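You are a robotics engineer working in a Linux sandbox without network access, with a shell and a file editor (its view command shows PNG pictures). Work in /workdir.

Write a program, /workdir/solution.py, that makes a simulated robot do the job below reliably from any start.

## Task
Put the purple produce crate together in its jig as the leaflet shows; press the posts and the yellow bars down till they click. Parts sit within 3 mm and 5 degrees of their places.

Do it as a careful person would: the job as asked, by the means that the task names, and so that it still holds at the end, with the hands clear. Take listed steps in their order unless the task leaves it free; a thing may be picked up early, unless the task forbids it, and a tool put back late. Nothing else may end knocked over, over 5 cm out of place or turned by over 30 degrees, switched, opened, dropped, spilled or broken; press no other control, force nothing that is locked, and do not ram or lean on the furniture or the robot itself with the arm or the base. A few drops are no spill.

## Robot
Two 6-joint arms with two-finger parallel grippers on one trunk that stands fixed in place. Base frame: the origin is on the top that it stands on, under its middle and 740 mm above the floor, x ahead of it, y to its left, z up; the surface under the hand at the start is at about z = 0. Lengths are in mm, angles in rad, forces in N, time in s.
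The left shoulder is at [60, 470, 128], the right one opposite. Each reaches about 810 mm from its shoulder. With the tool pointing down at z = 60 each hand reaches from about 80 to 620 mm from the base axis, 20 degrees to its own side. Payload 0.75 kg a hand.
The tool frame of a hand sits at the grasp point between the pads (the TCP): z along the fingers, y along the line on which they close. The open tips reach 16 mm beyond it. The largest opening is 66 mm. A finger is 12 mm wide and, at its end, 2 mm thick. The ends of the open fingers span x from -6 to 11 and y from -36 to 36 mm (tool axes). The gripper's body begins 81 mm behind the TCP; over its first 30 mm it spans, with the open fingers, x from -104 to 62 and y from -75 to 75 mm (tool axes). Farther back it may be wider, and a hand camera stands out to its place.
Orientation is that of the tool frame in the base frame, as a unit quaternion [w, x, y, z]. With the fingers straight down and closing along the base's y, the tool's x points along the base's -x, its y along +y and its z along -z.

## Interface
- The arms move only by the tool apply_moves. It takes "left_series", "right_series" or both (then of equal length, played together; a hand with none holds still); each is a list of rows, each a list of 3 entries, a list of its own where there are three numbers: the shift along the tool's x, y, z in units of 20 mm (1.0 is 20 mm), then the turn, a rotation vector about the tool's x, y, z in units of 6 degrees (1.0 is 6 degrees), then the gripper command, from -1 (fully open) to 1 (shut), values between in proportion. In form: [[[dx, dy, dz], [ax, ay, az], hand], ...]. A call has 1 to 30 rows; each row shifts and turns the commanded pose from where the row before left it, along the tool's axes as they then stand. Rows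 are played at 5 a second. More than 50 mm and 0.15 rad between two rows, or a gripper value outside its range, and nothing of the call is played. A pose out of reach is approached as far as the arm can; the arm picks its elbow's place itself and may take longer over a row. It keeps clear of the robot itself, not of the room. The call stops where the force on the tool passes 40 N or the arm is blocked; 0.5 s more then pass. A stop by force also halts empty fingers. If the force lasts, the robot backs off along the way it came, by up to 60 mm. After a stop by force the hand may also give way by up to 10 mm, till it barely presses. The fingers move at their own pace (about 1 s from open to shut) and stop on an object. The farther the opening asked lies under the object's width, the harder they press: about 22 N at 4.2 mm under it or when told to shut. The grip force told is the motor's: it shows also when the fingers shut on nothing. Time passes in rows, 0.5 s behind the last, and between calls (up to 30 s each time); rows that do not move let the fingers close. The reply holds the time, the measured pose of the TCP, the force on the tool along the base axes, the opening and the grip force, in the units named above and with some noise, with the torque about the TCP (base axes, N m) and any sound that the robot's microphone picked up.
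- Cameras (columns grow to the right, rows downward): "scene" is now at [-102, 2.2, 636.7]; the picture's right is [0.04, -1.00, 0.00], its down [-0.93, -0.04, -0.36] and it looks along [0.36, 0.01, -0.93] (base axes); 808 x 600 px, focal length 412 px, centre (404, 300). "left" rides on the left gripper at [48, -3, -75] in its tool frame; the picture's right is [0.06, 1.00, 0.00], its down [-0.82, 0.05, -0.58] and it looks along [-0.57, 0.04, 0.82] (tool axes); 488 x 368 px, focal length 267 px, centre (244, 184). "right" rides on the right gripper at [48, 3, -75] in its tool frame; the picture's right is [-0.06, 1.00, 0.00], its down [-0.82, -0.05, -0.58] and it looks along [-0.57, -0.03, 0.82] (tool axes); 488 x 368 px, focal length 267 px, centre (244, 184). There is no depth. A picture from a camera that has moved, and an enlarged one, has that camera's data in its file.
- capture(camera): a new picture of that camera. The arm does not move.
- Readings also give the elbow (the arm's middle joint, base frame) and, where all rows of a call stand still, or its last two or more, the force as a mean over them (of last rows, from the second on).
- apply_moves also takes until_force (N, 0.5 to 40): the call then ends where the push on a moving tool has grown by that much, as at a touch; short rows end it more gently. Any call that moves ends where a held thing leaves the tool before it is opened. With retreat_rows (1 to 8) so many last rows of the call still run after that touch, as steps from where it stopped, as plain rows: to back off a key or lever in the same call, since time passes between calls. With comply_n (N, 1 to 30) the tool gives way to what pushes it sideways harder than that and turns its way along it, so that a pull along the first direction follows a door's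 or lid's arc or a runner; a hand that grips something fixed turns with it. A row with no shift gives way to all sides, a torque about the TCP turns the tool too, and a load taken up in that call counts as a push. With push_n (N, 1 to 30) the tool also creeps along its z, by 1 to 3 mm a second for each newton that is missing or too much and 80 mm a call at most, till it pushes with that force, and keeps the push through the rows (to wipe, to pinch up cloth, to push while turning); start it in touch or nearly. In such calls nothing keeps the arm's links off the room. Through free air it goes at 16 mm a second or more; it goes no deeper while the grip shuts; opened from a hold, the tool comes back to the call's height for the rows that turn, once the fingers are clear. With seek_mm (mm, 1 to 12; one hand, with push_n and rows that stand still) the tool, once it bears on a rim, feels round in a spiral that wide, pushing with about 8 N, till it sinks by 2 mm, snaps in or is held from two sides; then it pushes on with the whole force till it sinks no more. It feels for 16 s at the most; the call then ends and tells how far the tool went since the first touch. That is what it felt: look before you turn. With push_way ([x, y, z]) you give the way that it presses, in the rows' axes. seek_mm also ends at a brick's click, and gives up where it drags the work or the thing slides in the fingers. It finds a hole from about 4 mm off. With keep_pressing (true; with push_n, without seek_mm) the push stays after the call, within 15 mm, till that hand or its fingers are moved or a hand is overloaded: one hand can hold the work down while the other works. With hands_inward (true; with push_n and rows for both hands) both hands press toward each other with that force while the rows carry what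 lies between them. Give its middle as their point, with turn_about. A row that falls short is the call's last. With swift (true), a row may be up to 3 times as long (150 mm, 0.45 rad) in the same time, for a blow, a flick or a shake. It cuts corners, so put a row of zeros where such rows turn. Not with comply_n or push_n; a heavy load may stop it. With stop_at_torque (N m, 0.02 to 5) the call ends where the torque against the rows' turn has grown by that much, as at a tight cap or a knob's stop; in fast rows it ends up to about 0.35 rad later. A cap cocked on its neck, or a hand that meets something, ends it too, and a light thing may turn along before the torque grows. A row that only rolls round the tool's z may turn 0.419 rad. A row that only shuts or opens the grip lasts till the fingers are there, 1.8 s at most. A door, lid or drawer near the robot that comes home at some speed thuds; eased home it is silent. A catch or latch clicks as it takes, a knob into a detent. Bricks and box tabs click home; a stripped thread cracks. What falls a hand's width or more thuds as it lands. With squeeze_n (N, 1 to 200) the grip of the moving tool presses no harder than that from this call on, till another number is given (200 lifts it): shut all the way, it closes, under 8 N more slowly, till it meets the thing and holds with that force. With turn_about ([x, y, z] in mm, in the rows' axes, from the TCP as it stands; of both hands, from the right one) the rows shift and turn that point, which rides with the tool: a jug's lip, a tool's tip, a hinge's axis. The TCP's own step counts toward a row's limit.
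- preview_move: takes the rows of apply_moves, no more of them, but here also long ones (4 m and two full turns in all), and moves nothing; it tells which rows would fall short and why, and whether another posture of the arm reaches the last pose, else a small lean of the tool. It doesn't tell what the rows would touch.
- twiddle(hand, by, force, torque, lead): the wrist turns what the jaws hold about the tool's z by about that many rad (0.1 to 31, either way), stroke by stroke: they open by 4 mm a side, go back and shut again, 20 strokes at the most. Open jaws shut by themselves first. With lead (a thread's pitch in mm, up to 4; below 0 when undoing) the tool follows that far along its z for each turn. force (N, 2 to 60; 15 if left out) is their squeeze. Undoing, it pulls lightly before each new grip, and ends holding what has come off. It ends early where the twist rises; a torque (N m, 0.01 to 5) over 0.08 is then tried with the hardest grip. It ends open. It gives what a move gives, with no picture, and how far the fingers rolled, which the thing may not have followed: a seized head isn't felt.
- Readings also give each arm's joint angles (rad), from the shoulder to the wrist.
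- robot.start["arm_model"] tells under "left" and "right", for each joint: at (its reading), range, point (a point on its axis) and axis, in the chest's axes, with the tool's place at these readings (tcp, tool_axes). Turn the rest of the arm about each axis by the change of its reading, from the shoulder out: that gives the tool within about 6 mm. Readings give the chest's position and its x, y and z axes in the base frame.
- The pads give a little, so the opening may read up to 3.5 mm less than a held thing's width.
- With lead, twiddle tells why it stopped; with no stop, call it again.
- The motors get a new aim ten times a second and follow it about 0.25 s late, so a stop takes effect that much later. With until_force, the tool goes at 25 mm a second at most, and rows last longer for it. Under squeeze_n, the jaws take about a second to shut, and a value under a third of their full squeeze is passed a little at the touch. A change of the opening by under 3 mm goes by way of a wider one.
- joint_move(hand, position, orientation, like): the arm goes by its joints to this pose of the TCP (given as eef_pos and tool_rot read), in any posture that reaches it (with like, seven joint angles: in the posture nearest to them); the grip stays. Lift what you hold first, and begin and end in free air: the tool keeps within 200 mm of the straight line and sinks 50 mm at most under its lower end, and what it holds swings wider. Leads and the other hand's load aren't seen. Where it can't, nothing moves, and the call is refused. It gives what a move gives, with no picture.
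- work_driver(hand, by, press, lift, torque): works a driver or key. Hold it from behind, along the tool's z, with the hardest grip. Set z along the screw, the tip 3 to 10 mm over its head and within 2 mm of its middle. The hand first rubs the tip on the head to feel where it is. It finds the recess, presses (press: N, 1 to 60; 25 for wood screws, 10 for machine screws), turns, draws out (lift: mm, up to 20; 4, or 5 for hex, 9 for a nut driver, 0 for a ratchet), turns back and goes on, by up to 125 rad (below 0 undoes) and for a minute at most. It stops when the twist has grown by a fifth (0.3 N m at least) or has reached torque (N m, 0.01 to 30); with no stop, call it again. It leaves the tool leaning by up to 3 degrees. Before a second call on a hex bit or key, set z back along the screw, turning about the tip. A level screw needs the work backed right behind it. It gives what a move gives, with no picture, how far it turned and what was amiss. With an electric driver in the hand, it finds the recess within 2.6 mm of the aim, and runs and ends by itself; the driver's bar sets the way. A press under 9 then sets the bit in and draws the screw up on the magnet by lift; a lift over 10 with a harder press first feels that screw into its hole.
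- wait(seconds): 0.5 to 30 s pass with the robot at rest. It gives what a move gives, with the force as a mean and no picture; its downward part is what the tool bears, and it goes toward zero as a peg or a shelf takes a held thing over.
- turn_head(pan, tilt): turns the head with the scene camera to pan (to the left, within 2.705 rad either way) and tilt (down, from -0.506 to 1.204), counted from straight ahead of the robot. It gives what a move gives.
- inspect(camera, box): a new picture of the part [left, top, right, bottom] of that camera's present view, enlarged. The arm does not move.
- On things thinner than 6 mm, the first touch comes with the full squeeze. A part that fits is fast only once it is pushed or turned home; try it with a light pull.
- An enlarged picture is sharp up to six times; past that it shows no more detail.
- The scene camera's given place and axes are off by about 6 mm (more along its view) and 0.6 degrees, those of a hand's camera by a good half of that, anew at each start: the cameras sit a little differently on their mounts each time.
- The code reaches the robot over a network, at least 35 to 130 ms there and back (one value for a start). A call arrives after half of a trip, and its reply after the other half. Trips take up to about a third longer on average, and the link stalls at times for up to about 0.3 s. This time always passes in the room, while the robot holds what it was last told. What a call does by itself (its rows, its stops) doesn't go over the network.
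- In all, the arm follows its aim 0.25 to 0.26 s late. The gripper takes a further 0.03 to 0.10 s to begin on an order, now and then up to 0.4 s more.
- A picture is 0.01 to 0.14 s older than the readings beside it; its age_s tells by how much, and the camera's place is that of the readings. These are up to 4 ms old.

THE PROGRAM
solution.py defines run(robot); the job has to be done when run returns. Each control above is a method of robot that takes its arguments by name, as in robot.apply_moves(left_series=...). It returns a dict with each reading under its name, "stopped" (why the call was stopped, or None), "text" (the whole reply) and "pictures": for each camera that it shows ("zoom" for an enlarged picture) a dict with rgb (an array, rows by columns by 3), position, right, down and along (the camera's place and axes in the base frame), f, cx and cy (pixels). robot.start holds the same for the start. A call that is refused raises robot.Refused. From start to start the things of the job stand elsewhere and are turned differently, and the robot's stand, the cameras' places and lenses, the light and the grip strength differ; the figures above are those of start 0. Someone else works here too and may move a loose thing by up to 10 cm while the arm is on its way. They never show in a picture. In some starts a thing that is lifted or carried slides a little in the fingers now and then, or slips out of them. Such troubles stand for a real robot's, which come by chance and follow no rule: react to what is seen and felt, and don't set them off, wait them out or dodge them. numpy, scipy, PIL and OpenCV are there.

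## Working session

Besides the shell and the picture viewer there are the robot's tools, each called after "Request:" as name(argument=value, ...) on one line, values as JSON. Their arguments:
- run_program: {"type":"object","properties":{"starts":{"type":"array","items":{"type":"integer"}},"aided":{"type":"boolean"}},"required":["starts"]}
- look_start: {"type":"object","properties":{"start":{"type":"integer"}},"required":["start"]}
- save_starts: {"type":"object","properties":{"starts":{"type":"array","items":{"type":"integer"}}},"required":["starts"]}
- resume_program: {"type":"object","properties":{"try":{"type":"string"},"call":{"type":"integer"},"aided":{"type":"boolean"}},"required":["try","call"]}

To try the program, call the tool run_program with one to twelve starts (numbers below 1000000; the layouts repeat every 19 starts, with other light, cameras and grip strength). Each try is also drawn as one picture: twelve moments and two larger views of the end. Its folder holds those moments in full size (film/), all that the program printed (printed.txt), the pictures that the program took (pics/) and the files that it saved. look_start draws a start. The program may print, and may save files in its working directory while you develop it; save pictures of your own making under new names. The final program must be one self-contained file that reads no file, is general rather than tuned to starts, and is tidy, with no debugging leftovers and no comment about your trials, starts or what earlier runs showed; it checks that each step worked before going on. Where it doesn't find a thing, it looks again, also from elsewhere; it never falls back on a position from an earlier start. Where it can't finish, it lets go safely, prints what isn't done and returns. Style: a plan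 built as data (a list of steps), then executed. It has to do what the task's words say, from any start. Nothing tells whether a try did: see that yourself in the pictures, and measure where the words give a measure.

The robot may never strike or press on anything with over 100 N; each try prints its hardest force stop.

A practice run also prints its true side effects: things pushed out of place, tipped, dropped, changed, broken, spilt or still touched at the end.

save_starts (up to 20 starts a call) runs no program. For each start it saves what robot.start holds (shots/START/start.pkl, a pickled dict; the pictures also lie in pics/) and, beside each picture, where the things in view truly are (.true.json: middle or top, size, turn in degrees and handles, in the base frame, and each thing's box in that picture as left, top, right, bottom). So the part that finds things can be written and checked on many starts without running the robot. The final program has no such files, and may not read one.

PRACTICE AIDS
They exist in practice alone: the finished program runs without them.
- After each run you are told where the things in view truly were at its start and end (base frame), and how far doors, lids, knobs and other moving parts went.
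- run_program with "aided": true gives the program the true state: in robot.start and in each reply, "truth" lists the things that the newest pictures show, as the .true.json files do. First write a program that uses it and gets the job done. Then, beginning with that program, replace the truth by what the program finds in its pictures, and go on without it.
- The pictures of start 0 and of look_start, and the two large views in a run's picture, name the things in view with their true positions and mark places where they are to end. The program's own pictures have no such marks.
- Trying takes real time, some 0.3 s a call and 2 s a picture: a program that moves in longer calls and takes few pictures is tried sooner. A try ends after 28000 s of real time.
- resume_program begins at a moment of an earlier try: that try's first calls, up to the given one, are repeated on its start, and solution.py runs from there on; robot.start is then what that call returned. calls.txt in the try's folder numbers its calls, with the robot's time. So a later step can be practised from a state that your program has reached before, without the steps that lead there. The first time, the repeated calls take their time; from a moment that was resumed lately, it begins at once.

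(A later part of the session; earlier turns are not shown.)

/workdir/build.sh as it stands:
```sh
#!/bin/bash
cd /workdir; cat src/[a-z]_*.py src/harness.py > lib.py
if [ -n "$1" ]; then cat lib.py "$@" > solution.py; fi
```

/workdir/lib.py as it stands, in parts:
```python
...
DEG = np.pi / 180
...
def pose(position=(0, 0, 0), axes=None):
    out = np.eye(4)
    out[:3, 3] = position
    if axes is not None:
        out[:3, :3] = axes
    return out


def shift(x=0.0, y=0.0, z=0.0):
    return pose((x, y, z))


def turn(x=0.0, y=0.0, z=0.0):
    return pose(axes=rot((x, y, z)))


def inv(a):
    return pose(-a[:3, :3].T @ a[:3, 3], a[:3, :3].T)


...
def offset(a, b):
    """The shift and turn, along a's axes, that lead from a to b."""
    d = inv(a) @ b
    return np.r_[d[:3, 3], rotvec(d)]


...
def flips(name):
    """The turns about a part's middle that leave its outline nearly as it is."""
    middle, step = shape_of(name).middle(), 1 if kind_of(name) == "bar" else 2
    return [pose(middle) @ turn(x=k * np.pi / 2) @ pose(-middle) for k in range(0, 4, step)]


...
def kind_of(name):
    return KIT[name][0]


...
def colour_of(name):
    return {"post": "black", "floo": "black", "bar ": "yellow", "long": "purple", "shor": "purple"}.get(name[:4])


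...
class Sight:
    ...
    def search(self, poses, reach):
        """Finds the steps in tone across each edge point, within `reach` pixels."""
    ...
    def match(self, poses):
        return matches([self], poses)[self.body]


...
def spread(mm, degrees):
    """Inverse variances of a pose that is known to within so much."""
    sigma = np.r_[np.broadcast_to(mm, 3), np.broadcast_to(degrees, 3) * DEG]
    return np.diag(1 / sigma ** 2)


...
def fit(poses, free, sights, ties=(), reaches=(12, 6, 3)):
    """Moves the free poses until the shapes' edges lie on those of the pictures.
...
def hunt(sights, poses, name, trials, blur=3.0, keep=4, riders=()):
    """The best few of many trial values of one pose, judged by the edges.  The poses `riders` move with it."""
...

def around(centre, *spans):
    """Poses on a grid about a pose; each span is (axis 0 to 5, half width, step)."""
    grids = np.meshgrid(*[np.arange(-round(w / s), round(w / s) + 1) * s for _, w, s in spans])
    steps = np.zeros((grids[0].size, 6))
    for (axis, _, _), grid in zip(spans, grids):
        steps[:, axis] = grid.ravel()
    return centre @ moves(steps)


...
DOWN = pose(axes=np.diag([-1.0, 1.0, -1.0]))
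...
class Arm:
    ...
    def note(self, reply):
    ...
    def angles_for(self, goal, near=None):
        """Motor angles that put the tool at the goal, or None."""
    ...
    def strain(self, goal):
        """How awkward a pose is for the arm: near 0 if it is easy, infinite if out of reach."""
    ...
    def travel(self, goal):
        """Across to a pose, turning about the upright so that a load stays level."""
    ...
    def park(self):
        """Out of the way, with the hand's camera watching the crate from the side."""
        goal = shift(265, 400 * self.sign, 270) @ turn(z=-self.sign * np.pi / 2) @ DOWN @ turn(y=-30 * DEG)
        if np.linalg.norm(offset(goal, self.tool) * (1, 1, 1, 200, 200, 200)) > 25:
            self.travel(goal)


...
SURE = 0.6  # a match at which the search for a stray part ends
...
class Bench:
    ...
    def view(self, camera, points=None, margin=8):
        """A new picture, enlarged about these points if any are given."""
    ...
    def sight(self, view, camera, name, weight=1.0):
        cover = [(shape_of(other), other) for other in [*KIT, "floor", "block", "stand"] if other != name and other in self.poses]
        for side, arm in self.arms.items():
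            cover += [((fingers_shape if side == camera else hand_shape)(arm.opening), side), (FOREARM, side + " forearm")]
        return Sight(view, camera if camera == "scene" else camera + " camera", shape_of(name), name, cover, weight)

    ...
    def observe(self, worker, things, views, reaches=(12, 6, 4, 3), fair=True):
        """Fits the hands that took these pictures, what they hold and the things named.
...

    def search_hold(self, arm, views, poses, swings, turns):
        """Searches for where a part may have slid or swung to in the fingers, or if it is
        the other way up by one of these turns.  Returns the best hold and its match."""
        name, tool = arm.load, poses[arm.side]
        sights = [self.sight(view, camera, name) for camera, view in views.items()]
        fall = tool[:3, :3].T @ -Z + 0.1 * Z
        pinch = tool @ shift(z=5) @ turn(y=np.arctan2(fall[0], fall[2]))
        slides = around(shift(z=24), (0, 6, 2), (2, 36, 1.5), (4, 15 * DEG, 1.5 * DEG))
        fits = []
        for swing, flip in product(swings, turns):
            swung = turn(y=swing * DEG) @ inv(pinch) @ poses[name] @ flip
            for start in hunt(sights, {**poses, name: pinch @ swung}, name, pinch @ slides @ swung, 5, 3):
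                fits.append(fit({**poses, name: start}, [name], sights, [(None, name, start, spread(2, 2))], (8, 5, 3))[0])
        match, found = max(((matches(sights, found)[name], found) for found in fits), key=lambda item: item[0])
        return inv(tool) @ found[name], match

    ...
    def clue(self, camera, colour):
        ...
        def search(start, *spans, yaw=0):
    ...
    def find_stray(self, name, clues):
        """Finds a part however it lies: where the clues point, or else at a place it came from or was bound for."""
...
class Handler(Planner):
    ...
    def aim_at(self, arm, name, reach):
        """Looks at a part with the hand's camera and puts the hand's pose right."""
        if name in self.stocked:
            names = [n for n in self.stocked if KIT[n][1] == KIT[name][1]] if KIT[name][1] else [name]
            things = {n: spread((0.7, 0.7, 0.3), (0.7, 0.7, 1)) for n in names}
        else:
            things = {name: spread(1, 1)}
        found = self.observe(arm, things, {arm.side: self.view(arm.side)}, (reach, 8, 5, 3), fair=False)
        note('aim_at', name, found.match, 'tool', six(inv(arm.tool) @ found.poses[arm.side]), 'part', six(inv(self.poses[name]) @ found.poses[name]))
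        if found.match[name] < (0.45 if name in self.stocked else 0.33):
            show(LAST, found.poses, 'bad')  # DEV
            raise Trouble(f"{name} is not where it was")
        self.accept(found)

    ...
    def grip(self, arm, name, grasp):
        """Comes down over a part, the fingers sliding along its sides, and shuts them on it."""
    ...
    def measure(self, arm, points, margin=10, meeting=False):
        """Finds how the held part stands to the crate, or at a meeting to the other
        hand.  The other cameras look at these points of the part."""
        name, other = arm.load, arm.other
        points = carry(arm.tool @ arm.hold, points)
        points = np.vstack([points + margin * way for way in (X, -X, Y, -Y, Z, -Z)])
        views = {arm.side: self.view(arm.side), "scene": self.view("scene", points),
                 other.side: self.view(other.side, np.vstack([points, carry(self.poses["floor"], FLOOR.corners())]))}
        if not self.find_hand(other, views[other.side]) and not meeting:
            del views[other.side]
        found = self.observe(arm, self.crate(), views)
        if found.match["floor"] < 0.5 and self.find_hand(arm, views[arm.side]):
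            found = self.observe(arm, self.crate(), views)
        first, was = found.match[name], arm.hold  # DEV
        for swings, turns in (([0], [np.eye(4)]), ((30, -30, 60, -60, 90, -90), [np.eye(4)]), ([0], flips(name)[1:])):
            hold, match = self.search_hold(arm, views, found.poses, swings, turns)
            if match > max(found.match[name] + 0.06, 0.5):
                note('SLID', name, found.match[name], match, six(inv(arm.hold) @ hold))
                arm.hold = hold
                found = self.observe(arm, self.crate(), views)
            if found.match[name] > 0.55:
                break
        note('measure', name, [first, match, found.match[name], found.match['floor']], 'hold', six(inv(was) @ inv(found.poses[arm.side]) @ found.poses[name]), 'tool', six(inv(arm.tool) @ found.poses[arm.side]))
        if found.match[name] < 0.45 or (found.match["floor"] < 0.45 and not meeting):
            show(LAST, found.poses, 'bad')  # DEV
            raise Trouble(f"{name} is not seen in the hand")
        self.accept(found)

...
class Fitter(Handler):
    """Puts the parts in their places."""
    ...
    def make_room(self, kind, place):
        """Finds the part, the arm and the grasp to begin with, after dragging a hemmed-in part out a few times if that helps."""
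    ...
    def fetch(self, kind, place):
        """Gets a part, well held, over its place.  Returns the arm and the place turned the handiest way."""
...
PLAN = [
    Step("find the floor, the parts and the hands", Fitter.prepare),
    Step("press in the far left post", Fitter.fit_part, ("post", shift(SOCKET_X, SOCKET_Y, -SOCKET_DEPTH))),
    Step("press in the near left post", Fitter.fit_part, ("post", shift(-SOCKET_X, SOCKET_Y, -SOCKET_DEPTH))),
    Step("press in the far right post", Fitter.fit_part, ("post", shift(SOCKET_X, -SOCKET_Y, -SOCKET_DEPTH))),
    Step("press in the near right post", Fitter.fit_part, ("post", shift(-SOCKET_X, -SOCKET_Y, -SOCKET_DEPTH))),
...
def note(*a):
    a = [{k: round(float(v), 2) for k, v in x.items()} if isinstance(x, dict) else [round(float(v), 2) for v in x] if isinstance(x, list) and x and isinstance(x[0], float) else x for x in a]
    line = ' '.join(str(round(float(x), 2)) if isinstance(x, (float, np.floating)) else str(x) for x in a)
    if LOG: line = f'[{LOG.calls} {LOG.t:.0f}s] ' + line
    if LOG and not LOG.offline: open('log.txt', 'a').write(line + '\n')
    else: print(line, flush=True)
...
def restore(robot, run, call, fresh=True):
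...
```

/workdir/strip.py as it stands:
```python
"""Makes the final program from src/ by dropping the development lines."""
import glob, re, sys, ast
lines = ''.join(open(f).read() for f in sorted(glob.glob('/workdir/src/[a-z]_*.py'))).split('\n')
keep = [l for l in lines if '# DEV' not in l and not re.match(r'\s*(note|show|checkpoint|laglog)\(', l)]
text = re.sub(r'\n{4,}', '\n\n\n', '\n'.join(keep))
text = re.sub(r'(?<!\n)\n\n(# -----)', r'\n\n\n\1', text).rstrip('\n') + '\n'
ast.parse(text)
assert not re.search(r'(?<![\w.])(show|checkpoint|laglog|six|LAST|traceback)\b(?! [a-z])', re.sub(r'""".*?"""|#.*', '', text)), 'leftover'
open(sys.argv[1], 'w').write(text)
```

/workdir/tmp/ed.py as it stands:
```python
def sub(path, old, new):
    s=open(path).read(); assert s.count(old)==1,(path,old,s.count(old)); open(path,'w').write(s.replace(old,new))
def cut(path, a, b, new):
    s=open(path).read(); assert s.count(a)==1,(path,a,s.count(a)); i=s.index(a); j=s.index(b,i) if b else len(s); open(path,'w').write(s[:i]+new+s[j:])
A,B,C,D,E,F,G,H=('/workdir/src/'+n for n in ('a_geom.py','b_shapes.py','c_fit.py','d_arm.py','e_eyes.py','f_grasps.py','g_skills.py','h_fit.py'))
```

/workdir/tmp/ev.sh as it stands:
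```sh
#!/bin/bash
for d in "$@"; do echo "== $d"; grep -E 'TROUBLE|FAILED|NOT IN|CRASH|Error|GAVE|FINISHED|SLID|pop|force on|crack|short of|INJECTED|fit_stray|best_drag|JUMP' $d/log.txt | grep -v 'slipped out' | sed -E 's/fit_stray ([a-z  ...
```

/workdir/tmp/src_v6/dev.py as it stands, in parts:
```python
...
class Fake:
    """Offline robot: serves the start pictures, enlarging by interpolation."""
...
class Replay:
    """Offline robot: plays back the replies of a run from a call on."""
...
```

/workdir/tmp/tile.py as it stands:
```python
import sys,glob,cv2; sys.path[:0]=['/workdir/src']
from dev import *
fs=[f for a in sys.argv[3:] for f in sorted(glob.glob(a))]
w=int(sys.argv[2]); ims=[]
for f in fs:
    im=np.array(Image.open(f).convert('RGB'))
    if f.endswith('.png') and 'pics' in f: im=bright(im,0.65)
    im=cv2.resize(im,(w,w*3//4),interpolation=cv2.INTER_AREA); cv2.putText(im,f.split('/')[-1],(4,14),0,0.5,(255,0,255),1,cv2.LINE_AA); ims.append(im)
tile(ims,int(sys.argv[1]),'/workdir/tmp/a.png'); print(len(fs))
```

```bash
cd /workdir; tmp/ev.sh runs/032_start14 runs/032_start25 runs/032_start17; grep -h find_leaflet runs/032*/log.txt
```

```text
== runs/032_start14
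[50 94s] INJECTED post 3 3 16
[62 106s] stray post 3 0.71 [ 211.57 -191.43 13.5 87.4 35.2 36.9 ]
[84 166s] stray post 3 0.58 [ 183.6 -170.42 13.7 12.48 90.04 -4.63]
[87 166s] stray post 3 0.74 [ 183.34 -170.48 13.29 -59.85 80.08 -72.76]
[113 230s] stray post 3 0.6 [ 181.44 -174.51 13.93 18.19 87.96 -2.19]
[116 230s] stray post 3 0.45 [ 180.9 -176.3 13.19 12.4 88.89 -8.21]
[117 242s] TROUBLE press in the far left post the left arm cannot reach [200. 60. 250.]
[127 247s] stray post 3 0.63 [ 181.51 -174.54 13.78 123.29 -26.15 126.33]
[186 397s] INJECTED post 2 6 11
[198 408s] stray post 2 0.74 [ 286.91 -357.8 65.19 -6.32 44.27 -158.04]
[241 517s] SLID post 2 0.41 0.53 [ 1.39 0.52 -6.94 0.38 -2.03 0.66]
[245 522s] TROUBLE press in the near left post post 2 is not seen in the hand
[261 543s] stray post 2 0.61 [171.5 118.16 36.36 68.61 69.53 68.42]
[488 971s] INJECTED short wall 1 9 10
[500 984s] stray short wall 1 0.67 [217.47 255.68 54.62 1.58 9.7 160.06]
[581 1169s] INJECTED short wall 2 5 7
[593 1183s] stray short wall 2 0.63 [ 197.23 -111.88 71.28 -0.46 -0.52 -0.18]
[647 1288s] TROUBLE press on the left bar bar 1 is not seen in the hand
[655 1301s] TROUBLE press on the left bar bar 1 is not seen in the hand
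[663 1315s] TROUBLE press on the left bar bar 1 is not seen in the hand
[683 1353s] stray bar 1 0.74 [ 79.14 -220.88 11.28 -0.13 173.14 -0.03]
[696 1416s] INJECTED bar 1 9 30
[708 1429s] stray bar 1 0.79 [ 125.7 -188.93 8.66 152.42 29.71 9.2 ]
[708 1429s] best_drag right 2.55 [ 125.7 -188.93 22.23 -0. -0. -135.32] [-18. 0. 0.]
[725 1476s] stray bar 1 0.75 [ 116.39 -185.99 10.68 2.69 -0.75 21.42]
[789 1598s] stray bar 2 0.77 [ 178.67 -277.68 9.43 -1.52 -2.28 108.09]
[823 1656s] FINISHED
== runs/032_start25
[109 186s] SLID post 1 0.64 0.7 [ 0. -0.58 -0.39 -0.38 0.79 0.59]
[164 279s] INJECTED post 3 6 8
[176 297s] INJECTED move block 32.81
[179 302s] TROUBLE press in the near right post post 2 is not where it was
[281 465s] INJECTED long wall 2 3 6
[284 469s] TROUBLE slide in the near long wall long wall 2 does not go in
[293 479s] SLID long wall 2 0.3 0.86 [ -2.3 0.63 -18.56 0.1 4.51 -0.17]
[327 534s] INJECTED short wall 1 5 10
[339 547s] stray short wall 1 0.62 [217.26 191.51 54.75 3.43 0.05 4.43]
[416 710s] INJECTED short wall 2 2 3
[420 711s] SLID short wall 2 0.18 0.6 [ 22.38 -0.98 -28.16 -0.54 -13.53 -0.15]
[426 720s] observe [0.42, 0.46] [[-0.3, 1.0, -0.3], [-0.5, 1.2, -0.7]] JUMP
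[426 720s] TROUBLE slide in the right short wall short wall 2 is not seen in the hand
[437 739s] observe [0.31, 0.35, 0.34] [[0.8, 0.1, 0.7], [0.7, -0.8, 1.9], [2.2, 1.2, 0.2]] JUMP
[437 739s] TROUBLE slide in the right short wall short wall 2 is not seen in the hand
[445 752s] observe [0.3, 0.38, 0.34] [[0.8, 0.0, 0.7], [2.1, -1.0, 2.1], [2.2, 1.4, 0.2]] JUMP
[445 752s] TROUBLE slide in the right short wall short wall 2 is not seen in the hand
[465 788s] stray short wall 2 0.77 [ 220.46 -368.34 2.45 -66.79 -68.52 71.15]
[471 812s] TROUBLE slide in the right short wall short wall 2 is not where it was
[485 825s] stray short wall 2 0.74 [ 206.22 -437.13 2.02 -66.72 -68.62 71.39]
[485 825s] best_drag right 56.2 [ 224.19 -428.14 3.54 0. 0. 44.36] [63. 54. 0.]
[502 876s] stray short wall 2 0.42 [ 272.58 -383.97 6.41 70.25 71.63 70.48]
[505 876s] stray short wall 2 0.14 [ 201.02 -457.4 3.35 -67.12 -68.95 68.84]
[510 890s] stray short wall 2 0.84 [ 270.11 -385.57 3.9 -66.34 -68.75 71.42]
[527 958s] observe [0.35, 0.59, 0.59] [[-0.4, -0.2, 0.3], [-0.4, 0.5, 1.8], [-0.4, 0.4, 1.7]] JUMP
[683 1219s] FINISHED
== runs/032_start17
[101 185s] INJECTED post 1 0 11
[113 198s] stray post 1 0.2 [ 102.9 -381.06 59.62 127.4 124.81 -0.88]
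[116 198s] stray post 1 0.67 [ 292.47 -326.81 67.2 -0.06 -0.1 -87.96]
[158 299s] SLID post 1 0.47 0.7 [-1.07 -0.58 -9.23 -0.39 0.85 -0.45]
[261 487s] INJECTED long wall 1 5 7
[273 499s] stray long wall 1 0.81 [273.58 -4.7 70.94 0.36 -0.42 -90.34]
[456 835s] said stopped in row 9 (right hand): the force on the tool changed by as much as was asked; the commanded pose now lies on the row's line, a
[456 835s] TROUBLE press on the left bar stopped in row 9 (right hand): the force on the tool changed by as much as was asked; the commanded pose now 
[555 998s] FINISHED
[8 12s] find_leaflet 0.9 [428.44  -7.86   4.34   0.33  28.98  -0.37]
[8 13s] find_leaflet 0.92 [427.33  75.75   4.49   0.39  29.14  -1.65]
[8 14s] find_leaflet 0.92 [378.04  60.71   4.55   0.4   29.33  -0.61]
[8 13s] find_leaflet 0.89 [405.88  12.94   4.69  -0.56  28.88   4.42]
[8 14s] find_leaflet 0.91 [413.27  19.1    4.29  -0.67  29.04   3.82]
[8 12s] find_leaflet 0.91 [418.   -62.04   5.09   0.88  29.17  -3.73]
```

```bash
cd /workdir; cat tmp/lg.sh; tmp/lg.sh 032_start14 62 117 | grep -v "go \[\|glide\|find_hand\|settle\|outline\|checkpoint" | cut -c1-190 | head -50; echo; tmp/lg.sh 032_start14 630 665 | grep -v "go \[\|glide\|find_hand\|settle\|outline\|checkpoint" | cut -c1-190; echo;  tmp/lg.sh 032_start17 448 466 | cut -c1-220
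```

```text
#!/bin/bash
# lg.sh run from to [exclude]
awk -F'[][ ]' -v a=$2 -v b=$3 '$2>=a && $2<=b' runs/$1/log.txt | grep -v -E "   (go|observe|anchor${4:+|$4})|find_hand|outline|\]    \[|checkpoint" | sed -E 's/ +/ /g; s/(fit_stray [a-z ]*[0-9]) \[[^]]*\]/\1/; s/\] \[[-0-9 ]*\] \[[-0-9. ]*\] \[/] F[/' | cut -c1-160
[62 106s] fit_stray post 3 0.71 [ 211.57 -191.43 13.5 87.4 35.2 36.9 ]
[62 106s] best_way post 3 right 10.63 1.32 [-3. 0. 46. 0. 90. 0.] 24
[65 141s] aim_at post 3 {'post 3': 0.83} tool [-0.85 -1.3 -0.44 0.03 -0.07 0.04] part [-0.18 -0.18 0.16 0.06 -0.02 0.08]
[68 145s] aim_at post 3 {'post 3': 0.8} tool [-0.21 0.48 0.37 -0.02 -0.05 -0.03] part [ 0.11 0.13 0.05 -0.26 -0.02 0.05]
[70 149s] clasp post 3 23.0 miss [ 0.66 0.65 1.06 -0.29 -0.1 0.12] 0.0
[70 149s] way_out [0. 0. 0. 0. 0. 0.]
[71 152s] said heard: thud | stopped in row 12 (right hand): the held thing left the tool; the commanded pose is now the measured one
[71 152s] TROUBLE press in the far left post post 3 slipped out of the right hand
[71 152s] #### STEP draw the hands back
[73 155s] LOST post 3 0.1
[76 163s] #### STEP press in the far left post
[84 166s] fit_stray post 3 0.58 [ 183.6 -170.42 13.7 12.48 90.04 -4.63]
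[87 166s] fit_stray post 3 0.74 [ 183.34 -170.48 13.29 -59.85 80.08 -72.76]
[87 166s] best_way post 3 right 12.45 2.71 [ 2.9 0. 17.22 0. 105. 0. ] 24
[90 199s] aim_at post 3 {'post 3': 0.83} tool [-0.59 -0.66 -0.17 0.04 -0.05 0.04] part [ 0.15 0.01 0.14 0.04 -0.08 0.05]
[93 203s] aim_at post 3 {'post 3': 0.69} tool [-0.43 -0.37 -0.03 0. -0.04 0.02] part [ 0.1 -0.02 0.12 0.12 -0.04 0.02]
[96 209s] clasp post 3 23.6 miss [-0.25 1.41 1.41 -0.45 0.04 -0.24] -0.0
[96 209s] way_out [-0.39 -3.98 0. -0. 0. 0. ]
[99 214s] said stopped in row 8 (right hand): the held thing left the tool; the commanded pose is now the measured one
[99 214s] TROUBLE press in the far left post post 3 slipped out of the right hand
[99 214s] #### STEP draw the hands back
[101 217s] LOST post 3 0.1
[105 227s] #### STEP press in the far left post
[113 230s] fit_stray post 3 0.6 [ 181.44 -174.51 13.93 18.19 87.96 -2.19]
[116 230s] fit_stray post 3 0.45 [ 180.9 -176.3 13.19 12.4 88.89 -8.21]
[117 242s] TROUBLE press in the far left post the left arm cannot reach [200. 60. 250.]
[117 242s] #### STEP draw the hands back

[631 1254s] find_bar 0.77 [ 17.61 -269.11 -0. -0. -0. 85.48]
[632 1254s] find_bar 0.77 [ 177.14 -272.48 -0. 0. -0.01 107.38]
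[632 1254s] best_way bar 1 right 6.49 0.0 [0. 0. 3.03 0. 8. 0. ] 28
[635 1270s] aim_at bar 1 {'bar 1': 0.5} tool [-0.09 1.19 0.23 -0.15 0.01 -0.06] part [-0. -0.24 0.01 0.01 -0.04 -0.18]
[638 1274s] aim_at bar 1 {'bar 1': 0.52} tool [ 0.09 0.21 -0.62 -0.01 0.01 -0.02] part [ 0. -0.04 -0.02 -0. -0.03 -0.05]
[640 1278s] clasp bar 1 26.9 miss [ 0.38 0.29 0.75 -0.24 0.03 0.21] 0.0
[640 1278s] way_out [ 8.49 0. 14.04 -0. -9. 0. ]
[643 1284s] fetch right bar 1 inf 6.45
[647 1288s] measure bar 1 [0.24, 0.36, 0.24, 0.74] hold [-1.13 0.11 0.29 -0.25 1.62 -0.23] tool [-0.56 -0.98 -0.14 0.08 0.03 0.05]
[647 1288s] TROUBLE press on the left bar bar 1 is not seen in the hand
[647 1288s] #### STEP draw the hands back
[651 1300s] #### STEP press on the left bar
[651 1300s] fetch right bar 1 inf 6.45
[655 1301s] measure bar 1 [0.29, 0.32, 0.29, 0.74] hold [-0.79 0.08 -0.86 0.01 0.45 -0.14] tool [-0.37 -1.31 0.03 0.29 0.06 0.1 ]
[655 1301s] TROUBLE press on the left bar bar 1 is not seen in the hand
[655 1301s] #### STEP draw the hands back
[659 1313s] #### STEP press on the left bar
[659 1313s] fetch right bar 1 inf 6.45
[663 1315s] measure bar 1 [0.26, 0.38, 0.26, 0.74] hold [ 0.41 0. -0.67 0.04 0.54 0.1 ] tool [-0.4 -1.6 -0.07 0.22 0.19 0.04]
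[663 1315s] TROUBLE press on the left bar bar 1 is not seen in the hand
[663 1315s] #### STEP draw the hands back

[448 814s] inspect short wall 2 {'short wall 2': 0.88, 'floor': 0.72} [-0.15 -0.13 -0.12 -0.28 -0.3 0.11]
[448 814s] #### STEP press on the left bar
[450 814s] find_bar 0.69 [ 43.17 -268.21 -0. 0. -0.01 84.9 ]
[451 814s] find_bar 0.71 [ 146.08 -279.28 -0. 0.01 -0.01 109.61]
[451 814s] best_way bar 1 right 6.61 0.0 [ 0. 0. 3.57 0. 16. 0. ] 28
[454 831s] aim_at bar 1 {'bar 1': 0.83} tool [ 0.68 0.09 0.32 -0. 0.17 -0.01] part [ 0.13 -0.02 0. 0.02 -0.15 -0.02]
[455 833s] glide [ 0.27 -0.47 -0.38] [0.12 0.27 0.03] F[0.2 0.7 2.5]
[456 835s] said stopped in row 9 (right hand): the force on the tool changed by as much as was asked; the commanded pose now lies on the row's line, as far alon
[456 835s] glide [ 4.2 -0.59 -14.22] [ 0.07 0.37 -0.69] F[ 1. -0.6 2.1]
[456 835s] TROUBLE press on the left bar stopped in row 9 (right hand): the force on the tool changed by as much as was asked; the commanded pose now lies on th
[456 835s] #### STEP draw the hands back
[462 848s] #### STEP press on the left bar
[464 848s] find_bar 0.68 [ 24.81 -216.79 -0. 0. -0.01 85.6 ]
[465 848s] find_bar 0.71 [ 146.08 -279.29 -0. 0.01 -0.01 109.61]
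[465 848s] best_way bar 1 right 6.62 0.0 [ 0. 0. 3.57 0. 16. 0. ] 28
```

```bash
cd /workdir; ls runs/032_start14/show | awk -F_ '$1>=630 && $1<=730' | tr '\n' ' '; cd runs/032_start14/show; python3 /workdir/tmp/tile.py 3 480 0635_ok0.jpg 0638_ok0.jpg 0647_bad0.jpg 0647_bad1.jpg 0647_bad2.jpg 0683_stray0.jpg
```

```text
0635_ok0.jpg 0638_ok0.jpg 0647_bad0.jpg 0647_bad1.jpg 0647_bad2.jpg 0655_bad0.jpg 0655_bad1.jpg 0655_bad2.jpg 0663_bad0.jpg 0663_bad1.jpg 0663_bad2.jpg 0683_stray0.jpg 0683_stray1.jpg 0683_stray2.jpg 0686_ok0.jpg 0689_ok0.jpg 0708_stray0.jpg 0708_stray1.jpg 0708_stray2.jpg 0711_ok0.jpg 0725_stray0.jpg 0725_stray1.jpg 0725_stray2.jpg 0728_ok0.jpg 6
```

View /workdir/tmp/a.png

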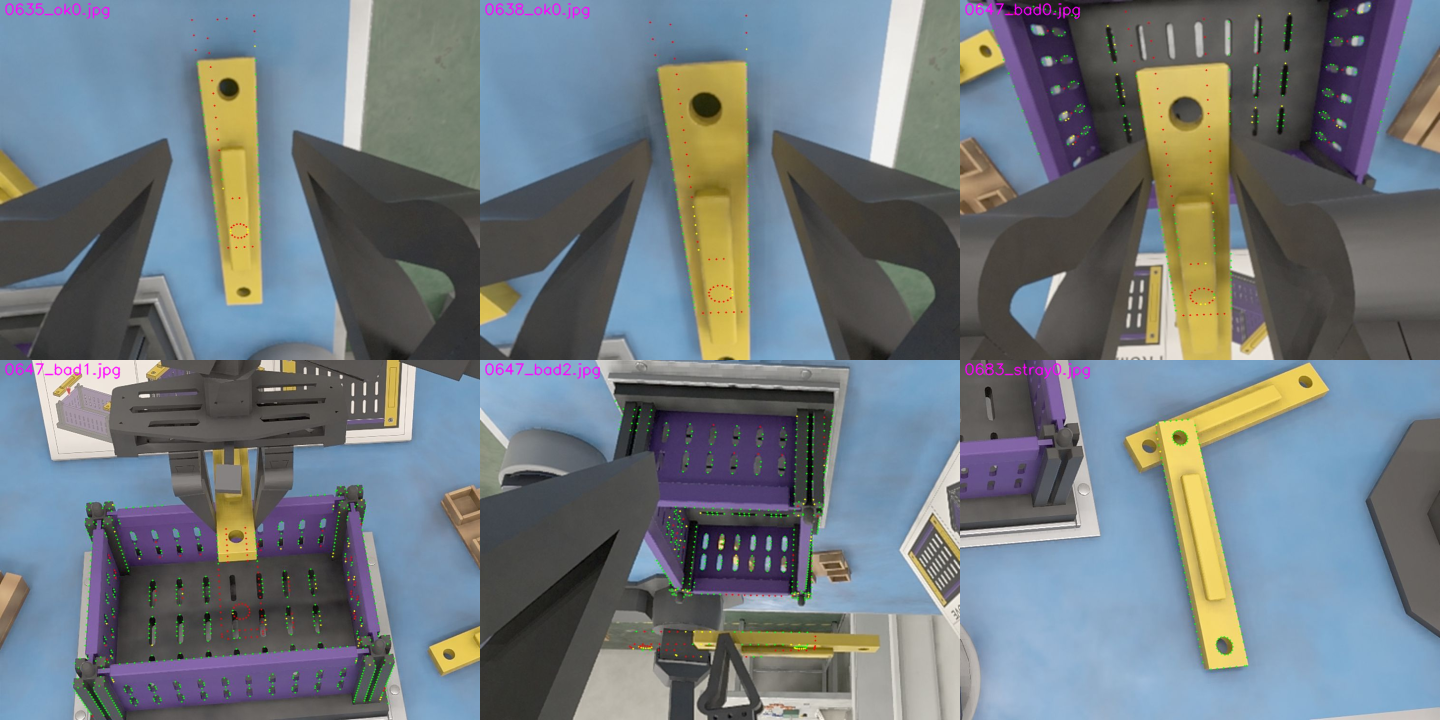

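```bash
cd /workdir; cat > tmp/t40.py <<'E'
import sys,time; sys.path[:0]=['/workdir','/workdir/src','/workdir/tmp']
import lib,dev
from lib import *
b=Fitter(dev.Fake(14)); print(b.arms['left'].chain.limits.T)
for x, y, yaw in ((200, 60, 90), (60, 260, 45), (260, 330, 90)):
  for z,t in ((250,15),(230,15),(230,8),(220,0)):
    arm=b.arms['left']; g=shift(x, y * arm.sign, z) @ turn(z=-arm.sign * yaw * DEG) @ DOWN @ turn(y=t * DEG)
    print(x,y,z,t,arm.angles_for(g),round(arm.strain(g),1))
E
python3 tmp/t40.py; for k in post "long wall" "short wall" bar; do cat runs/02[4-9]*/log.txt runs/03[02]*/log.txt | python3 -c "
import sys,re,numpy as np
v=[]
for l in sys.stdin:
    m=re.search(r'aim_at ($k \d) (\{.*?\})',l)
    if m: v.append(eval(m.group(2))[m.group(1)])
print('$k',len(v),np.sort(v)[:14],np.median(v))"; done; sed -n 40,70p src/dev.py
```

```text
[[-3.05 -1.82  0.03 -3.05 -1.83 -3.05]
 [ 3.05  1.22  3.11  3.05  2.2   3.05]]
200 60 250 15 [ 1.28  0.5   0.81 -0.09  2.09 -0.33] 3.5
200 60 230 15 [ 1.28  0.47  0.91 -0.08  2.   -0.32] 1.6
200 60 230 8 [ 1.26  0.37  1.06 -0.04  1.85 -0.32] 0.4
200 60 220 0 [ 1.24  0.27  1.24 -0.    1.63 -0.33] 0.0
60 260 250 15 [ 1.42 -0.35  1.88  0.16  1.82  0.65] 0.0
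60 260 230 15 [ 1.42 -0.36  1.95  0.16  1.76  0.64] 0.0
60 260 230 8 [ 1.48 -0.42  1.99  0.09  1.68  0.7 ] 0.0
60 260 220 0 [ 1.56 -0.49  2.06  0.    1.57  0.77] 0.0
260 330 250 15 [ 0.77 -0.26  1.8  -0.19  1.78 -0.82] 0.0
260 330 230 15 [ 0.77 -0.26  1.87 -0.19  1.72 -0.81] 0.0
260 330 230 8 [ 0.71 -0.32  1.9  -0.11  1.65 -0.87] 0.0
260 330 220 0 [ 0.62 -0.37  1.98 -0.    1.54 -0.95] 0.0
post 300 [0.12 0.22 0.22 0.49 0.59 0.6  0.6  0.61 0.61 0.63 0.63 0.63 0.64 0.64] 0.76
long wall 126 [0.   0.   0.01 0.01 0.02 0.02 0.03 0.09 0.1  0.69 0.72 0.75 0.75 0.75] 0.89
short wall 129 [0.05 0.37 0.75 0.76 0.77 0.78 0.78 0.78 0.79 0.8  0.8  0.8  0.81 0.81] 0.9
bar 149 [0.04 0.05 0.1  0.4  0.47 0.5  0.52 0.62 0.63 0.64 0.65 0.67 0.68 0.69] 0.79
    def inspect(s,camera,box):
        p=dict(s.start['pictures'][camera]); h,w=p['rgb'].shape[:2]; k=min(w/(box[2]-box[0]),h/(box[3]-box[1]),1.5)
        p['rgb']=cv2.resize(p['rgb'][box[1]:box[3],box[0]:box[2]],None,fx=k,fy=k,interpolation=cv2.INTER_CUBIC)
        p['f']*=k; p['cx']=(p['cx']-box[0])*k; p['cy']=(p['cy']-box[1])*k
        return {'pictures':{'zoom':p}}
class Replay:
    """Offline robot: plays back the replies of a run from a call on."""
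    offline=True
    class Refused(Exception): pass
    class End(BaseException): pass
    def __init__(s,run,call=0):
        s.dir=f'/workdir/runs/{run}'; s.log={}; f=open(s.dir+'/replies.pkl','rb'); s.n=call
        while True:
            try: c,name,k,r=pickle.load(f)
            except Exception: break
            if name=='start': s.start=r; s.first=c
            else: s.log[c]=(name,k,r)
    def reply(s,n):
        r=dict(s.log[n][2])
        for cam,p in r['pictures'].items():
            files=sorted(glob.glob(f'{s.dir}/pics/*_{cam}.png'),key=lambda f:int(f.split('/')[-1].split('_')[0]))
            calls=[c for c,v in s.log.items() if cam in v[2]['pictures']]
            g=[files[calls.index(n)-len(calls)]]
            p['rgb']=np.array(Image.open(g[0]).convert('RGB'))
        return r
    def __getattr__(s,name):
        def g(**k):
            s.n+=1
            if s.n not in s.log or s.log[s.n][0]!=name: raise Replay.End(f'call {s.n}: {name} vs {s.log.get(s.n,[None])[0]}')
            return s.reply(s.n)
        return g
```

```bash
cd /workdir; python3 - <<'E'
import sys; sys.path.insert(0,'/workdir/tmp')
from ed import *
sub(G,'''        found = self.observe(arm, things, {arm.side: self.view(arm.side)}, (reach, 8, 5, 3), fair=False)
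''','''        view = self.view(arm.side)
        found = self.observe(arm, things, {arm.side: view}, (reach, 8, 5, 3), fair=False)
''')
sub(G,'''        if found.match[name] < (0.45 if name in self.stocked else 0.33):
''','''        slid = kind_of(name) != "post" and has_slid(self.sight(view, arm.side, name), found.poses)
        if slid or found.match[name] < (0.45 if name in self.stocked else 0.33):
''')
sub(C,'''def around(centre, *spans):''','''def has_slid(sight, poses):
    """Whether a long thing is seen better some way along its length, where its long edges fit just as well."""
    name = sight.body
    start = hunt([sight], poses, name, around(poses[name], (0, 110, 1.5), (1, 4.5, 1.5)), 4, 1)[0]
    found = fit({**poses, name: start}, [name], [sight], [(None, name, start, spread(2, 2))], (8, 5, 3))[0]
    note('   has_slid', name, offset(poses[name], found[name])[0], sight.match(found), sight.match(poses))
    return abs(offset(poses[name], found[name])[0]) > 8 and sight.match(found) > sight.match(poses) + 0.15


def around(centre, *spans):''')
sub(E,'''        for x, y, yaw in ((200, 60, 90), (60, 260, 45), (260, 330, 90)):
            for arm in self.arms.values():
                if best[0] < SURE:
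                    arm.travel(shift(x, y * arm.sign, 250) @ turn(z=-arm.sign * yaw * DEG) @ DOWN @ turn(y=15 * DEG))
                    best = max(best, self.find_stray(name, [*clues, self.clue(arm.side, colour_of(name))]), key=lambda result: result[0])
                    arm.park()
''','''        for (x, y, yaw), arm in product(((200, 60, 90), (60, 260, 45), (260, 330, 90)), self.arms.values()):
            lookout = shift(x, y * arm.sign, 235) @ turn(z=-arm.sign * yaw * DEG) @ DOWN @ turn(y=12 * DEG)
            if best[0] < SURE and arm.strain(lookout) < 20:
                arm.travel(lookout)
                best = max(best, self.find_stray(name, [*clues, self.clue(arm.side, colour_of(name))]), key=lambda result: result[0])
                arm.park()
''')
E
./build.sh; cat > tmp/t41.py <<'E'
import sys,time,glob,re; sys.path[:0]=['/workdir','/workdir/src']
import lib, dev
from lib import *
keep=lib.note
lib.note=lambda *a: keep(*a) if 'has_slid' in a[0] or 'aim_at' in a[0] and 0 else None; lib.show=lambda *a:None
for run in sys.argv[1:]:
  log=open(f'runs/{run}/log.txt').read().split('\n'); print(run)
  for i,l in enumerate(log):
    m=re.match(r'\[(\d+) .*#### STEP (.*(wall|bar))',l)
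    if not m: continue
    ck=int(m.group(1)); step=[s for s in PLAN if s.label==m.group(2)][0]
    try:
        r=dev.Replay(run,ck); b=restore(r,run,ck,False); name,arm,g=b.make_room(*step.arguments); b.grip(arm,name,g)
    except (Trouble,dev.Replay.End,FileNotFoundError) as e: print(ck,'end',e)
E
python3 tmp/t41.py 032_start14 032_start23 > tmp/o1 2>&1 & python3 tmp/t41.py 032_start25 032_start66 > tmp/o2 2>&1; wait; cat tmp/o1 tmp/o2 | sed 's/has_slid//; s/ 0s\]/]/; s/  */ /g' | cut -c1-70 | paste - - 
```

```text
032_start14	[404 836s] long wall 1 1.49 0.85 0.86
[407 840s] long wall 1 4.46 0.93 0.94	[442 895s] long wall 2 2.97 0.95 0.88
[445 899s] long wall 2 10.48 0.99 0.92	[481 957s] short wall 1 1.31 0.93 0.95
[484 962s] short wall 1 1.54 0.9 0.85	Traceback (most recent call last):
 File "/workdir/tmp/t41.py", line 13, in <module>	 r=dev.Replay(run,ck); b=restore(r,run,ck,False); name,arm,g=b.make_ro
 ~~~~~~~~~~~^^^^^^^^^^^^^^^^^	 File "/workdir/lib.py", line 2015, in make_room
 names = self.locate(kind)	 File "/workdir/lib.py", line 1457, in locate
 if self.find_loose(name):	 ~~~~~~~~~~~~~~~^^^^^^
 File "/workdir/lib.py", line 1439, in find_loose	 clues = [self.clue(camera, colour_of(name)) for camera in self.lens]
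 ~~~~~~~~~^^^^^^^^^^^^^^^^^^^^^^^^^	 File "/workdir/lib.py", line 1372, in clue
 return Clue(view, poses["scene"], colour, things, self.before)	 File "/workdir/lib.py", line 679, in __init__
 change = np.clip((np.abs(view.tone - before.tone).max(2) - 5) / 8, -0	 ^^^^^^^^^^^
AttributeError: 'View' object has no attribute 'tone'	032_start25
[220 373s] long wall 1 1.57 0.83 0.8	[223 377s] long wall 1 3.21 0.79 0.68
[258 431s] long wall 2 0.27 0.8 0.79	[261 436s] long wall 2 12.13 0.96 0.88
289 end call 290: inspect vs apply_moves	[319 519s] short wall 1 0.22 0.87 0.85
[322 523s] short wall 1 1.94 0.85 0.77	Traceback (most recent call last):
 File "/workdir/tmp/t41.py", line 13, in <module>	 r=dev.Replay(run,ck); b=restore(r,run,ck,False); name,arm,g=b.make_ro
 ~~~~~~~~~~~^^^^^^^^^^^^^^^^^	 File "/workdir/lib.py", line 2015, in make_room
 names = self.locate(kind)	 File "/workdir/lib.py", line 1457, in locate
 if self.find_loose(name):	 ~~~~~~~~~~~~~~~^^^^^^
 File "/workdir/lib.py", line 1439, in find_loose	 clues = [self.clue(camera, colour_of(name)) for camera in self.lens]
 ~~~~~~~~~^^^^^^^^^^^^^^^^^^^^^^^^^	 File "/workdir/lib.py", line 1372, in clue
 return Clue(view, poses["scene"], colour, things, self.before)	 File "/workdir/lib.py", line 679, in __init__
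 change = np.clip((np.abs(view.tone - before.tone).max(2) - 5) / 8, -0	 ^^^^^^^^^^^
AttributeError: 'View' object has no attribute 'tone'	
```

```bash
cd /workdir; sed -i 's/b=restore(r,run,ck,False);/b=restore(r,run,ck,False); b.before=None;/' tmp/t41.py; python3 tmp/t41.py 032_start14 032_start23 032_start17 > tmp/o1 2>&1 & python3 tmp/t41.py 032_start15 032_start66 030_start13 > tmp/o2 2>&1; wait; cat tmp/o1 tmp/o2 | sed 's/has_slid//; s/ [0-9]*s\]/]/; s/  */ /g' | cut -c1-50 | paste - - - 
```

```text
032_start14	[404] long wall 1 1.49 0.85 0.86	[407] long wall 1 4.46 0.93 0.94
[442] long wall 2 2.97 0.95 0.88	[445] long wall 2 10.48 0.99 0.92	[481] short wall 1 1.31 0.93 0.95
[484] short wall 1 1.54 0.9 0.85	[503] short wall 1 -0.1 0.84 0.83	[506] short wall 1 -1.36 0.94 0.9
[541] short wall 2 0.19 0.98 0.95	[544] short wall 2 0.06 0.95 0.94	[596] short wall 2 0.03 0.87 0.86
[599] short wall 2 -0.05 0.75 0.75	[635] bar 1 60.31 0.71 0.4	629 end bar 1 is not where it was
651 end call 652: inspect vs apply_moves	659 end call 660: inspect vs apply_moves	[686] bar 1 -0.09 0.91 0.9
[689] bar 1 62.91 0.6 0.67	[711] bar 1 -15.0 0.84 0.84	[728] bar 1 0.65 0.65 0.67
[731] bar 1 0.19 0.74 0.73	[792] bar 2 -0.18 0.72 0.7	[795] bar 2 -1.04 0.75 0.75
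032_start23	[211] long wall 1 1.69 0.93 0.88	[214] long wall 1 9.14 0.97 0.92
[249] long wall 2 3.14 0.96 0.88	[252] long wall 2 10.56 0.98 0.92	[286] short wall 1 0.2 0.96 0.95
[289] short wall 1 0.54 0.88 0.86	[323] short wall 2 -0.03 0.95 0.94	[326] short wall 2 -2.84 0.96 0.96
[382] bar 1 0.07 0.82 0.82	[385] bar 1 0.05 0.8 0.79	[439] bar 2 0.15 0.78 0.77
[442] bar 2 0.02 0.76 0.74	032_start17	[243] long wall 1 1.39 0.94 0.92
[246] long wall 1 0.06 0.92 0.92	[276] long wall 1 -1.35 0.84 0.83	[279] long wall 1 1.52 0.87 0.84
[316] long wall 2 1.37 0.97 0.96	[319] long wall 2 0.04 0.94 0.94	[355] short wall 1 0.06 0.93 0.92
[358] short wall 1 0.12 0.91 0.9	[395] short wall 2 0.02 0.94 0.93	[398] short wall 2 -0.01 0.99 0.99
[454] bar 1 1.74 0.84 0.8	448 end stopped in row 9 (right hand): the force o	[468] bar 1 -0.1 0.83 0.82
[471] bar 1 0.11 0.81 0.81	[523] bar 2 0.04 0.78 0.77	[526] bar 2 0.0 0.79 0.79
032_start15	[265] long wall 1 -0.0 0.93 0.93	[268] long wall 1 4.47 0.97 0.94
[305] long wall 2 0.05 0.95 0.94	[308] long wall 2 0.02 0.96 0.95	[342] short wall 1 -0.18 0.88 0.86
[345] short wall 1 1.52 0.9 0.93	[364] short wall 1 0.1 0.88 0.87	[367] short wall 1 -0.06 0.9 0.89
[402] short wall 2 -0.01 0.95 0.95	[405] short wall 2 -0.0 0.97 0.95	[460] bar 1 0.71 0.77 0.75
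[463] bar 1 0.39 0.77 0.76	[518] bar 2 -1.15 0.79 0.76	[521] bar 2 -0.13 0.79 0.77
032_start66	[215] long wall 1 0.08 0.98 0.97	[218] long wall 1 1.53 0.96 0.94
[252] long wall 2 -5.96 0.88 0.93	[255] long wall 2 -0.04 0.97 0.97	[275] long wall 2 -0.06 0.96 0.96
[278] long wall 2 -1.47 0.92 0.93	[315] short wall 1 -1.18 0.93 0.94	[318] short wall 1 -1.49 0.95 0.91
[340] short wall 1 0.12 0.9 0.92	[343] short wall 1 0.05 0.91 0.91	[379] short wall 2 -1.34 0.94 0.89
[382] short wall 2 -1.41 0.98 0.93	[404] short wall 2 -1.45 0.92 0.87	[407] short wall 2 -0.08 0.99 0.94
456 end call 461: joint_move vs apply_moves	[473] bar 2 0.01 0.79 0.78	[476] bar 2 0.02 0.8 0.79
[520] bar 2 -0.02 0.77 0.76	[523] bar 2 -0.51 0.78 0.77	[547] bar 1 0.08 0.84 0.83
[550] bar 1 -0.03 0.85 0.84	030_start13	[380] long wall 1 0.18 0.93 0.92
[383] long wall 1 0.25 0.89 0.88	[419] long wall 2 1.55 0.97 0.95	[422] long wall 2 4.68 0.95 0.86
[458] short wall 1 0.18 0.96 0.95	[461] short wall 1 0.37 0.94 0.93	[497] short wall 2 0.05 0.96 0.94
[500] short wall 2 0.02 0.97 0.95	[557] bar 1 0.35 0.83 0.78	[560] bar 1 0.07 0.85 0.84
[621] bar 1 -0.03 0.84 0.83	[624] bar 1 -0.06 0.86 0.85	[653] bar 2 -0.05 0.82 0.8
[656] bar 2 -0.09 0.86 0.85		
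```

```bash
cd /workdir; python3 - <<'E'
import sys; sys.path.insert(0,'/workdir/tmp')
from ed import *
cut(C,'''    name = sight.body
    start = hunt([sight], poses, name, around(poses[name], (0, 110''','''def around(centre''','''    name, match = sight.body, sight.match(poses)
    if match > 0.7:
        return False
    start = hunt([sight], poses, name, around(poses[name], (0, 110, 1.5), (1, 4.5, 1.5)), 4, 1)[0]
    found = fit({**poses, name: start}, [name], [sight], [(None, name, start, spread(2, 2))], (8, 5, 3))[0]
    note('   has_slid', name, offset(poses[name], found[name])[0], sight.match(found), match)
    return abs(offset(poses[name], found[name])[0]) > 8 and sight.match(found) > match + 0.15


''')
sub(G,'''        for swings, turns in (([0], [np.eye(4)]), ((30, -30, 60, -60, 90, -90), [np.eye(4)]), ([0], flips(name)[1:])):
            hold, match = self.search_hold(arm, views, found.poses, swings, turns)
''','''        slides = [pose(length * (Z if kind_of(name) == "post" else X)) for length in range(-60, 61, 12) if length]
        for swings, changes in (([0], [np.eye(4)]), ((30, -30, 60, -60, 90, -90), [np.eye(4)]), ([0], flips(name)[1:] + slides)):
            hold, match = self.search_hold(arm, views, found.poses, swings, changes)
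''')
sub(E,'''    def search_hold(self, arm, views, poses, swings, turns):
        """Searches for where a part may have slid or swung to in the fingers, or if it is
        the other way up by one of these turns.  Returns the best hold and its match."""''','''    def search_hold(self, arm, views, poses, swings, changes):
        """Searches for where a part may have slid to in the fingers, after these swings and
        these changes of its pose along its own axes.  Returns the best hold and its match."""''')
sub(E,'''        for swing, flip in product(swings, turns):
            swung = turn(y=swing * DEG) @ inv(pinch) @ poses[name] @ flip
''','''        for swing, change in product(swings, changes):
            swung = turn(y=swing * DEG) @ inv(pinch) @ poses[name] @ change
''')
E
./build.sh; cat > tmp/t42.py <<'E'
import sys,time; sys.path[:0]=['/workdir','/workdir/src']
import lib, dev
from lib import *
lib.show=lambda *a:None
run,ck,step=sys.argv[1],int(sys.argv[2]),int(sys.argv[3])
r=dev.Replay(run,ck); b=restore(r,run,ck,False); b.before=None; t=time.time()
try: b.fetch(*PLAN[step].arguments)
except (Trouble,dev.Replay.End) as e: print('end',e,time.time()-t)
E
python3 tmp/t42.py 032_start14 643 9 | cut -c1-170 | tail -8;  ls runs/032_start25/ck_4[0-5]*; python3 tmp/t42.py 032_start25 433 8 | cut -c1-170 | tail -8; tmp/lg.sh 032_start25 412 437
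```

```text
[643 0s] fetch right bar 1 inf 6.45
[644 1288s]    go [-1.45 -3.67 11.05]
[647 1288s] find_hand left [0.74, 0.74] [-0.08  0.21 -0.28  0.    0.19 -0.07]
[647 1288s]    observe [0.5, 0.48] [[-0.6, -1.0, -0.1], [-0.5, -0.6, -0.4]] 
[647 1288s] SLID bar 1 0.24 0.72 [60.5  -0.16 -1.24 -0.36  0.6  -0.15]
[647 1288s]    observe [0.74, 0.74] [[-1.3, -0.8, -0.2], [-1.3, -0.8, -0.2]] 
[647 1288s] measure bar 1 [0.24, 0.72, 0.81, 0.72] hold [60.17 -0.18 -1.02 -0.26  0.31 -0.09] tool [-1.26 -0.78 -0.22  0.14  0.25  0.06]
end call 648: apply_moves vs wait 6.7689125537872314
runs/032_start25/ck_415.pkl
runs/032_start25/ck_433.pkl
runs/032_start25/ck_441.pkl
runs/032_start25/ck_457.pkl
[433 0s] fetch right short wall 2 inf inf
[433 0s] passing 23.13 [-15.     0.    76.32 -68.88   0.   166.3 ] at [214.57   4.79 173.19   1.83   2.33 -89.65]
[434 739s]    go [-0.49  3.18  4.95]
[437 739s] find_hand left [0.7, 0.7, 0.7] [-0.02  0.11 -0.07  0.1   0.02 -0.18]
[437 739s]    observe [0.31, 0.35, 0.34] [[0.8, 0.1, 0.7], [0.7, -0.8, 1.9], [2.2, 1.2, 0.2]] JUMP
[437 739s] measure short wall 2 [0.22, 0.38, 0.22, 0.8] hold [-0.77 -0.15 -3.27 -0.5  -0.41  0.7 ] tool [ 0.72 -0.77  1.92 -0.32  0.57  0.25]
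end short wall 2 is not seen in the hand 6.861984491348267
[415 706s] measure short wall 2 [0.83, 0.85, 0.83, 0.7] hold [-0.84 -0.41 1.06 -0.38 -0.37 -0.13] tool [ 0.6 -1.64 -0.11 -0.11 0.06 0.15]
[416 710s] INJECTED short wall 2 2 3
[420 711s] SLID short wall 2 0.18 0.6 [ 22.38 -0.98 -28.16 -0.54 -13.53 -0.15]
[420 711s] measure short wall 2 [0.18, 0.6, 0.61, 0.69] hold [ 22.46 -0.95 -28.12 -0.63 -13.24 -0.17] tool [-0.84 0.41 0.22 0. -0.08 -0.11]
[421 716s] settle [-3.77 -2.22 -6.83] [-0.88 -0.49 0.21] F[6.4 0.6 7.1]
[422 718s] settle [-3.56 -1.88 -4.09] [-0.78 -0.1 0.54] F[6.6 2.8 6.7]
[423 720s] settle [-1.93 -1.39 -4.4 ] [-0.52 -0.1 0.24] F[5.7 1.2 6.8]
[426 720s] measure short wall 2 [0.6, 0.64, 0.6, 0.4] hold [ 1.87 0.29 -0.61 1.08 -1.67 -0.8 ] tool [-0.34 1.52 0.21 0.36 0.13 -0.18]
[426 720s] TROUBLE slide in the right short wall short wall 2 is not seen in the hand
[426 720s] #### STEP draw the hands back
[433 733s] #### STEP slide in the right short wall
[433 733s] fetch right short wall 2 inf inf
[433 733s] passing 23.13 [-15. 0. 76.32 -68.88 0. 166.3 ] at [214.57 4.79 173.19 1.83 2.33 -89.65]
[437 739s] measure short wall 2 [0.22, 0.3, 0.22, 0.8] hold [-0.77 -0.15 -3.27 -0.5 -0.41 0.7 ] tool [ 0.72 -0.77 1.92 -0.32 0.57 0.25]
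[437 739s] TROUBLE slide in the right short wall short wall 2 is not seen in the hand
[437 739s] #### STEP draw the hands back
```

```bash
cd /workdir; python3 strip.py tmp/final.py; wc -l tmp/final.py; for n in 120 130 140 150; do echo $n $(awk -v n=$n 'length>n' tmp/final.py | wc -l); done; python3 -m pyflakes tmp/final.py 2>&1 | head; python3 -m black --version 2>&1 | head -1; python3 - <<'E'
import ast,re,collections
src=open('/workdir/tmp/final.py').read(); t=ast.parse(src)
names=collections.Counter(re.findall(r'[A-Za-z_]\w*',re.sub(r'""".*?"""','',src,flags=re.S)))
for n in ast.walk(t):
    if isinstance(n,(ast.FunctionDef,ast.ClassDef)) and names[n.name]<2 and n.name not in('run','__init__'): print('unused def',n.name)
    if isinstance(n,ast.FunctionDef):
        st={x.id for x in ast.walk(n) if isinstance(x,ast.Name) and isinstance(x.ctx,ast.Store)}|{a.arg for a in n.args.args}
        ld={x.id for x in ast.walk(n) if isinstance(x,ast.Name) and isinstance(x.ctx,ast.Load)}
        u=st-ld-{'_','self'}
        if u: print(n.name,u)
for n in t.body:
    if isinstance(n,ast.Assign):
        for x in ast.walk(n.targets[0]):
            if isinstance(x,ast.Name) and names[x.id]<2: print('unused',x.id)
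E
```

```text
2186 tmp/final.py
120 79
130 30
140 7
150 2
python3.13: No module named pyflakes
python3.13: No module named black
hand_over {'cost'}
unused POST_HEIGHT
```

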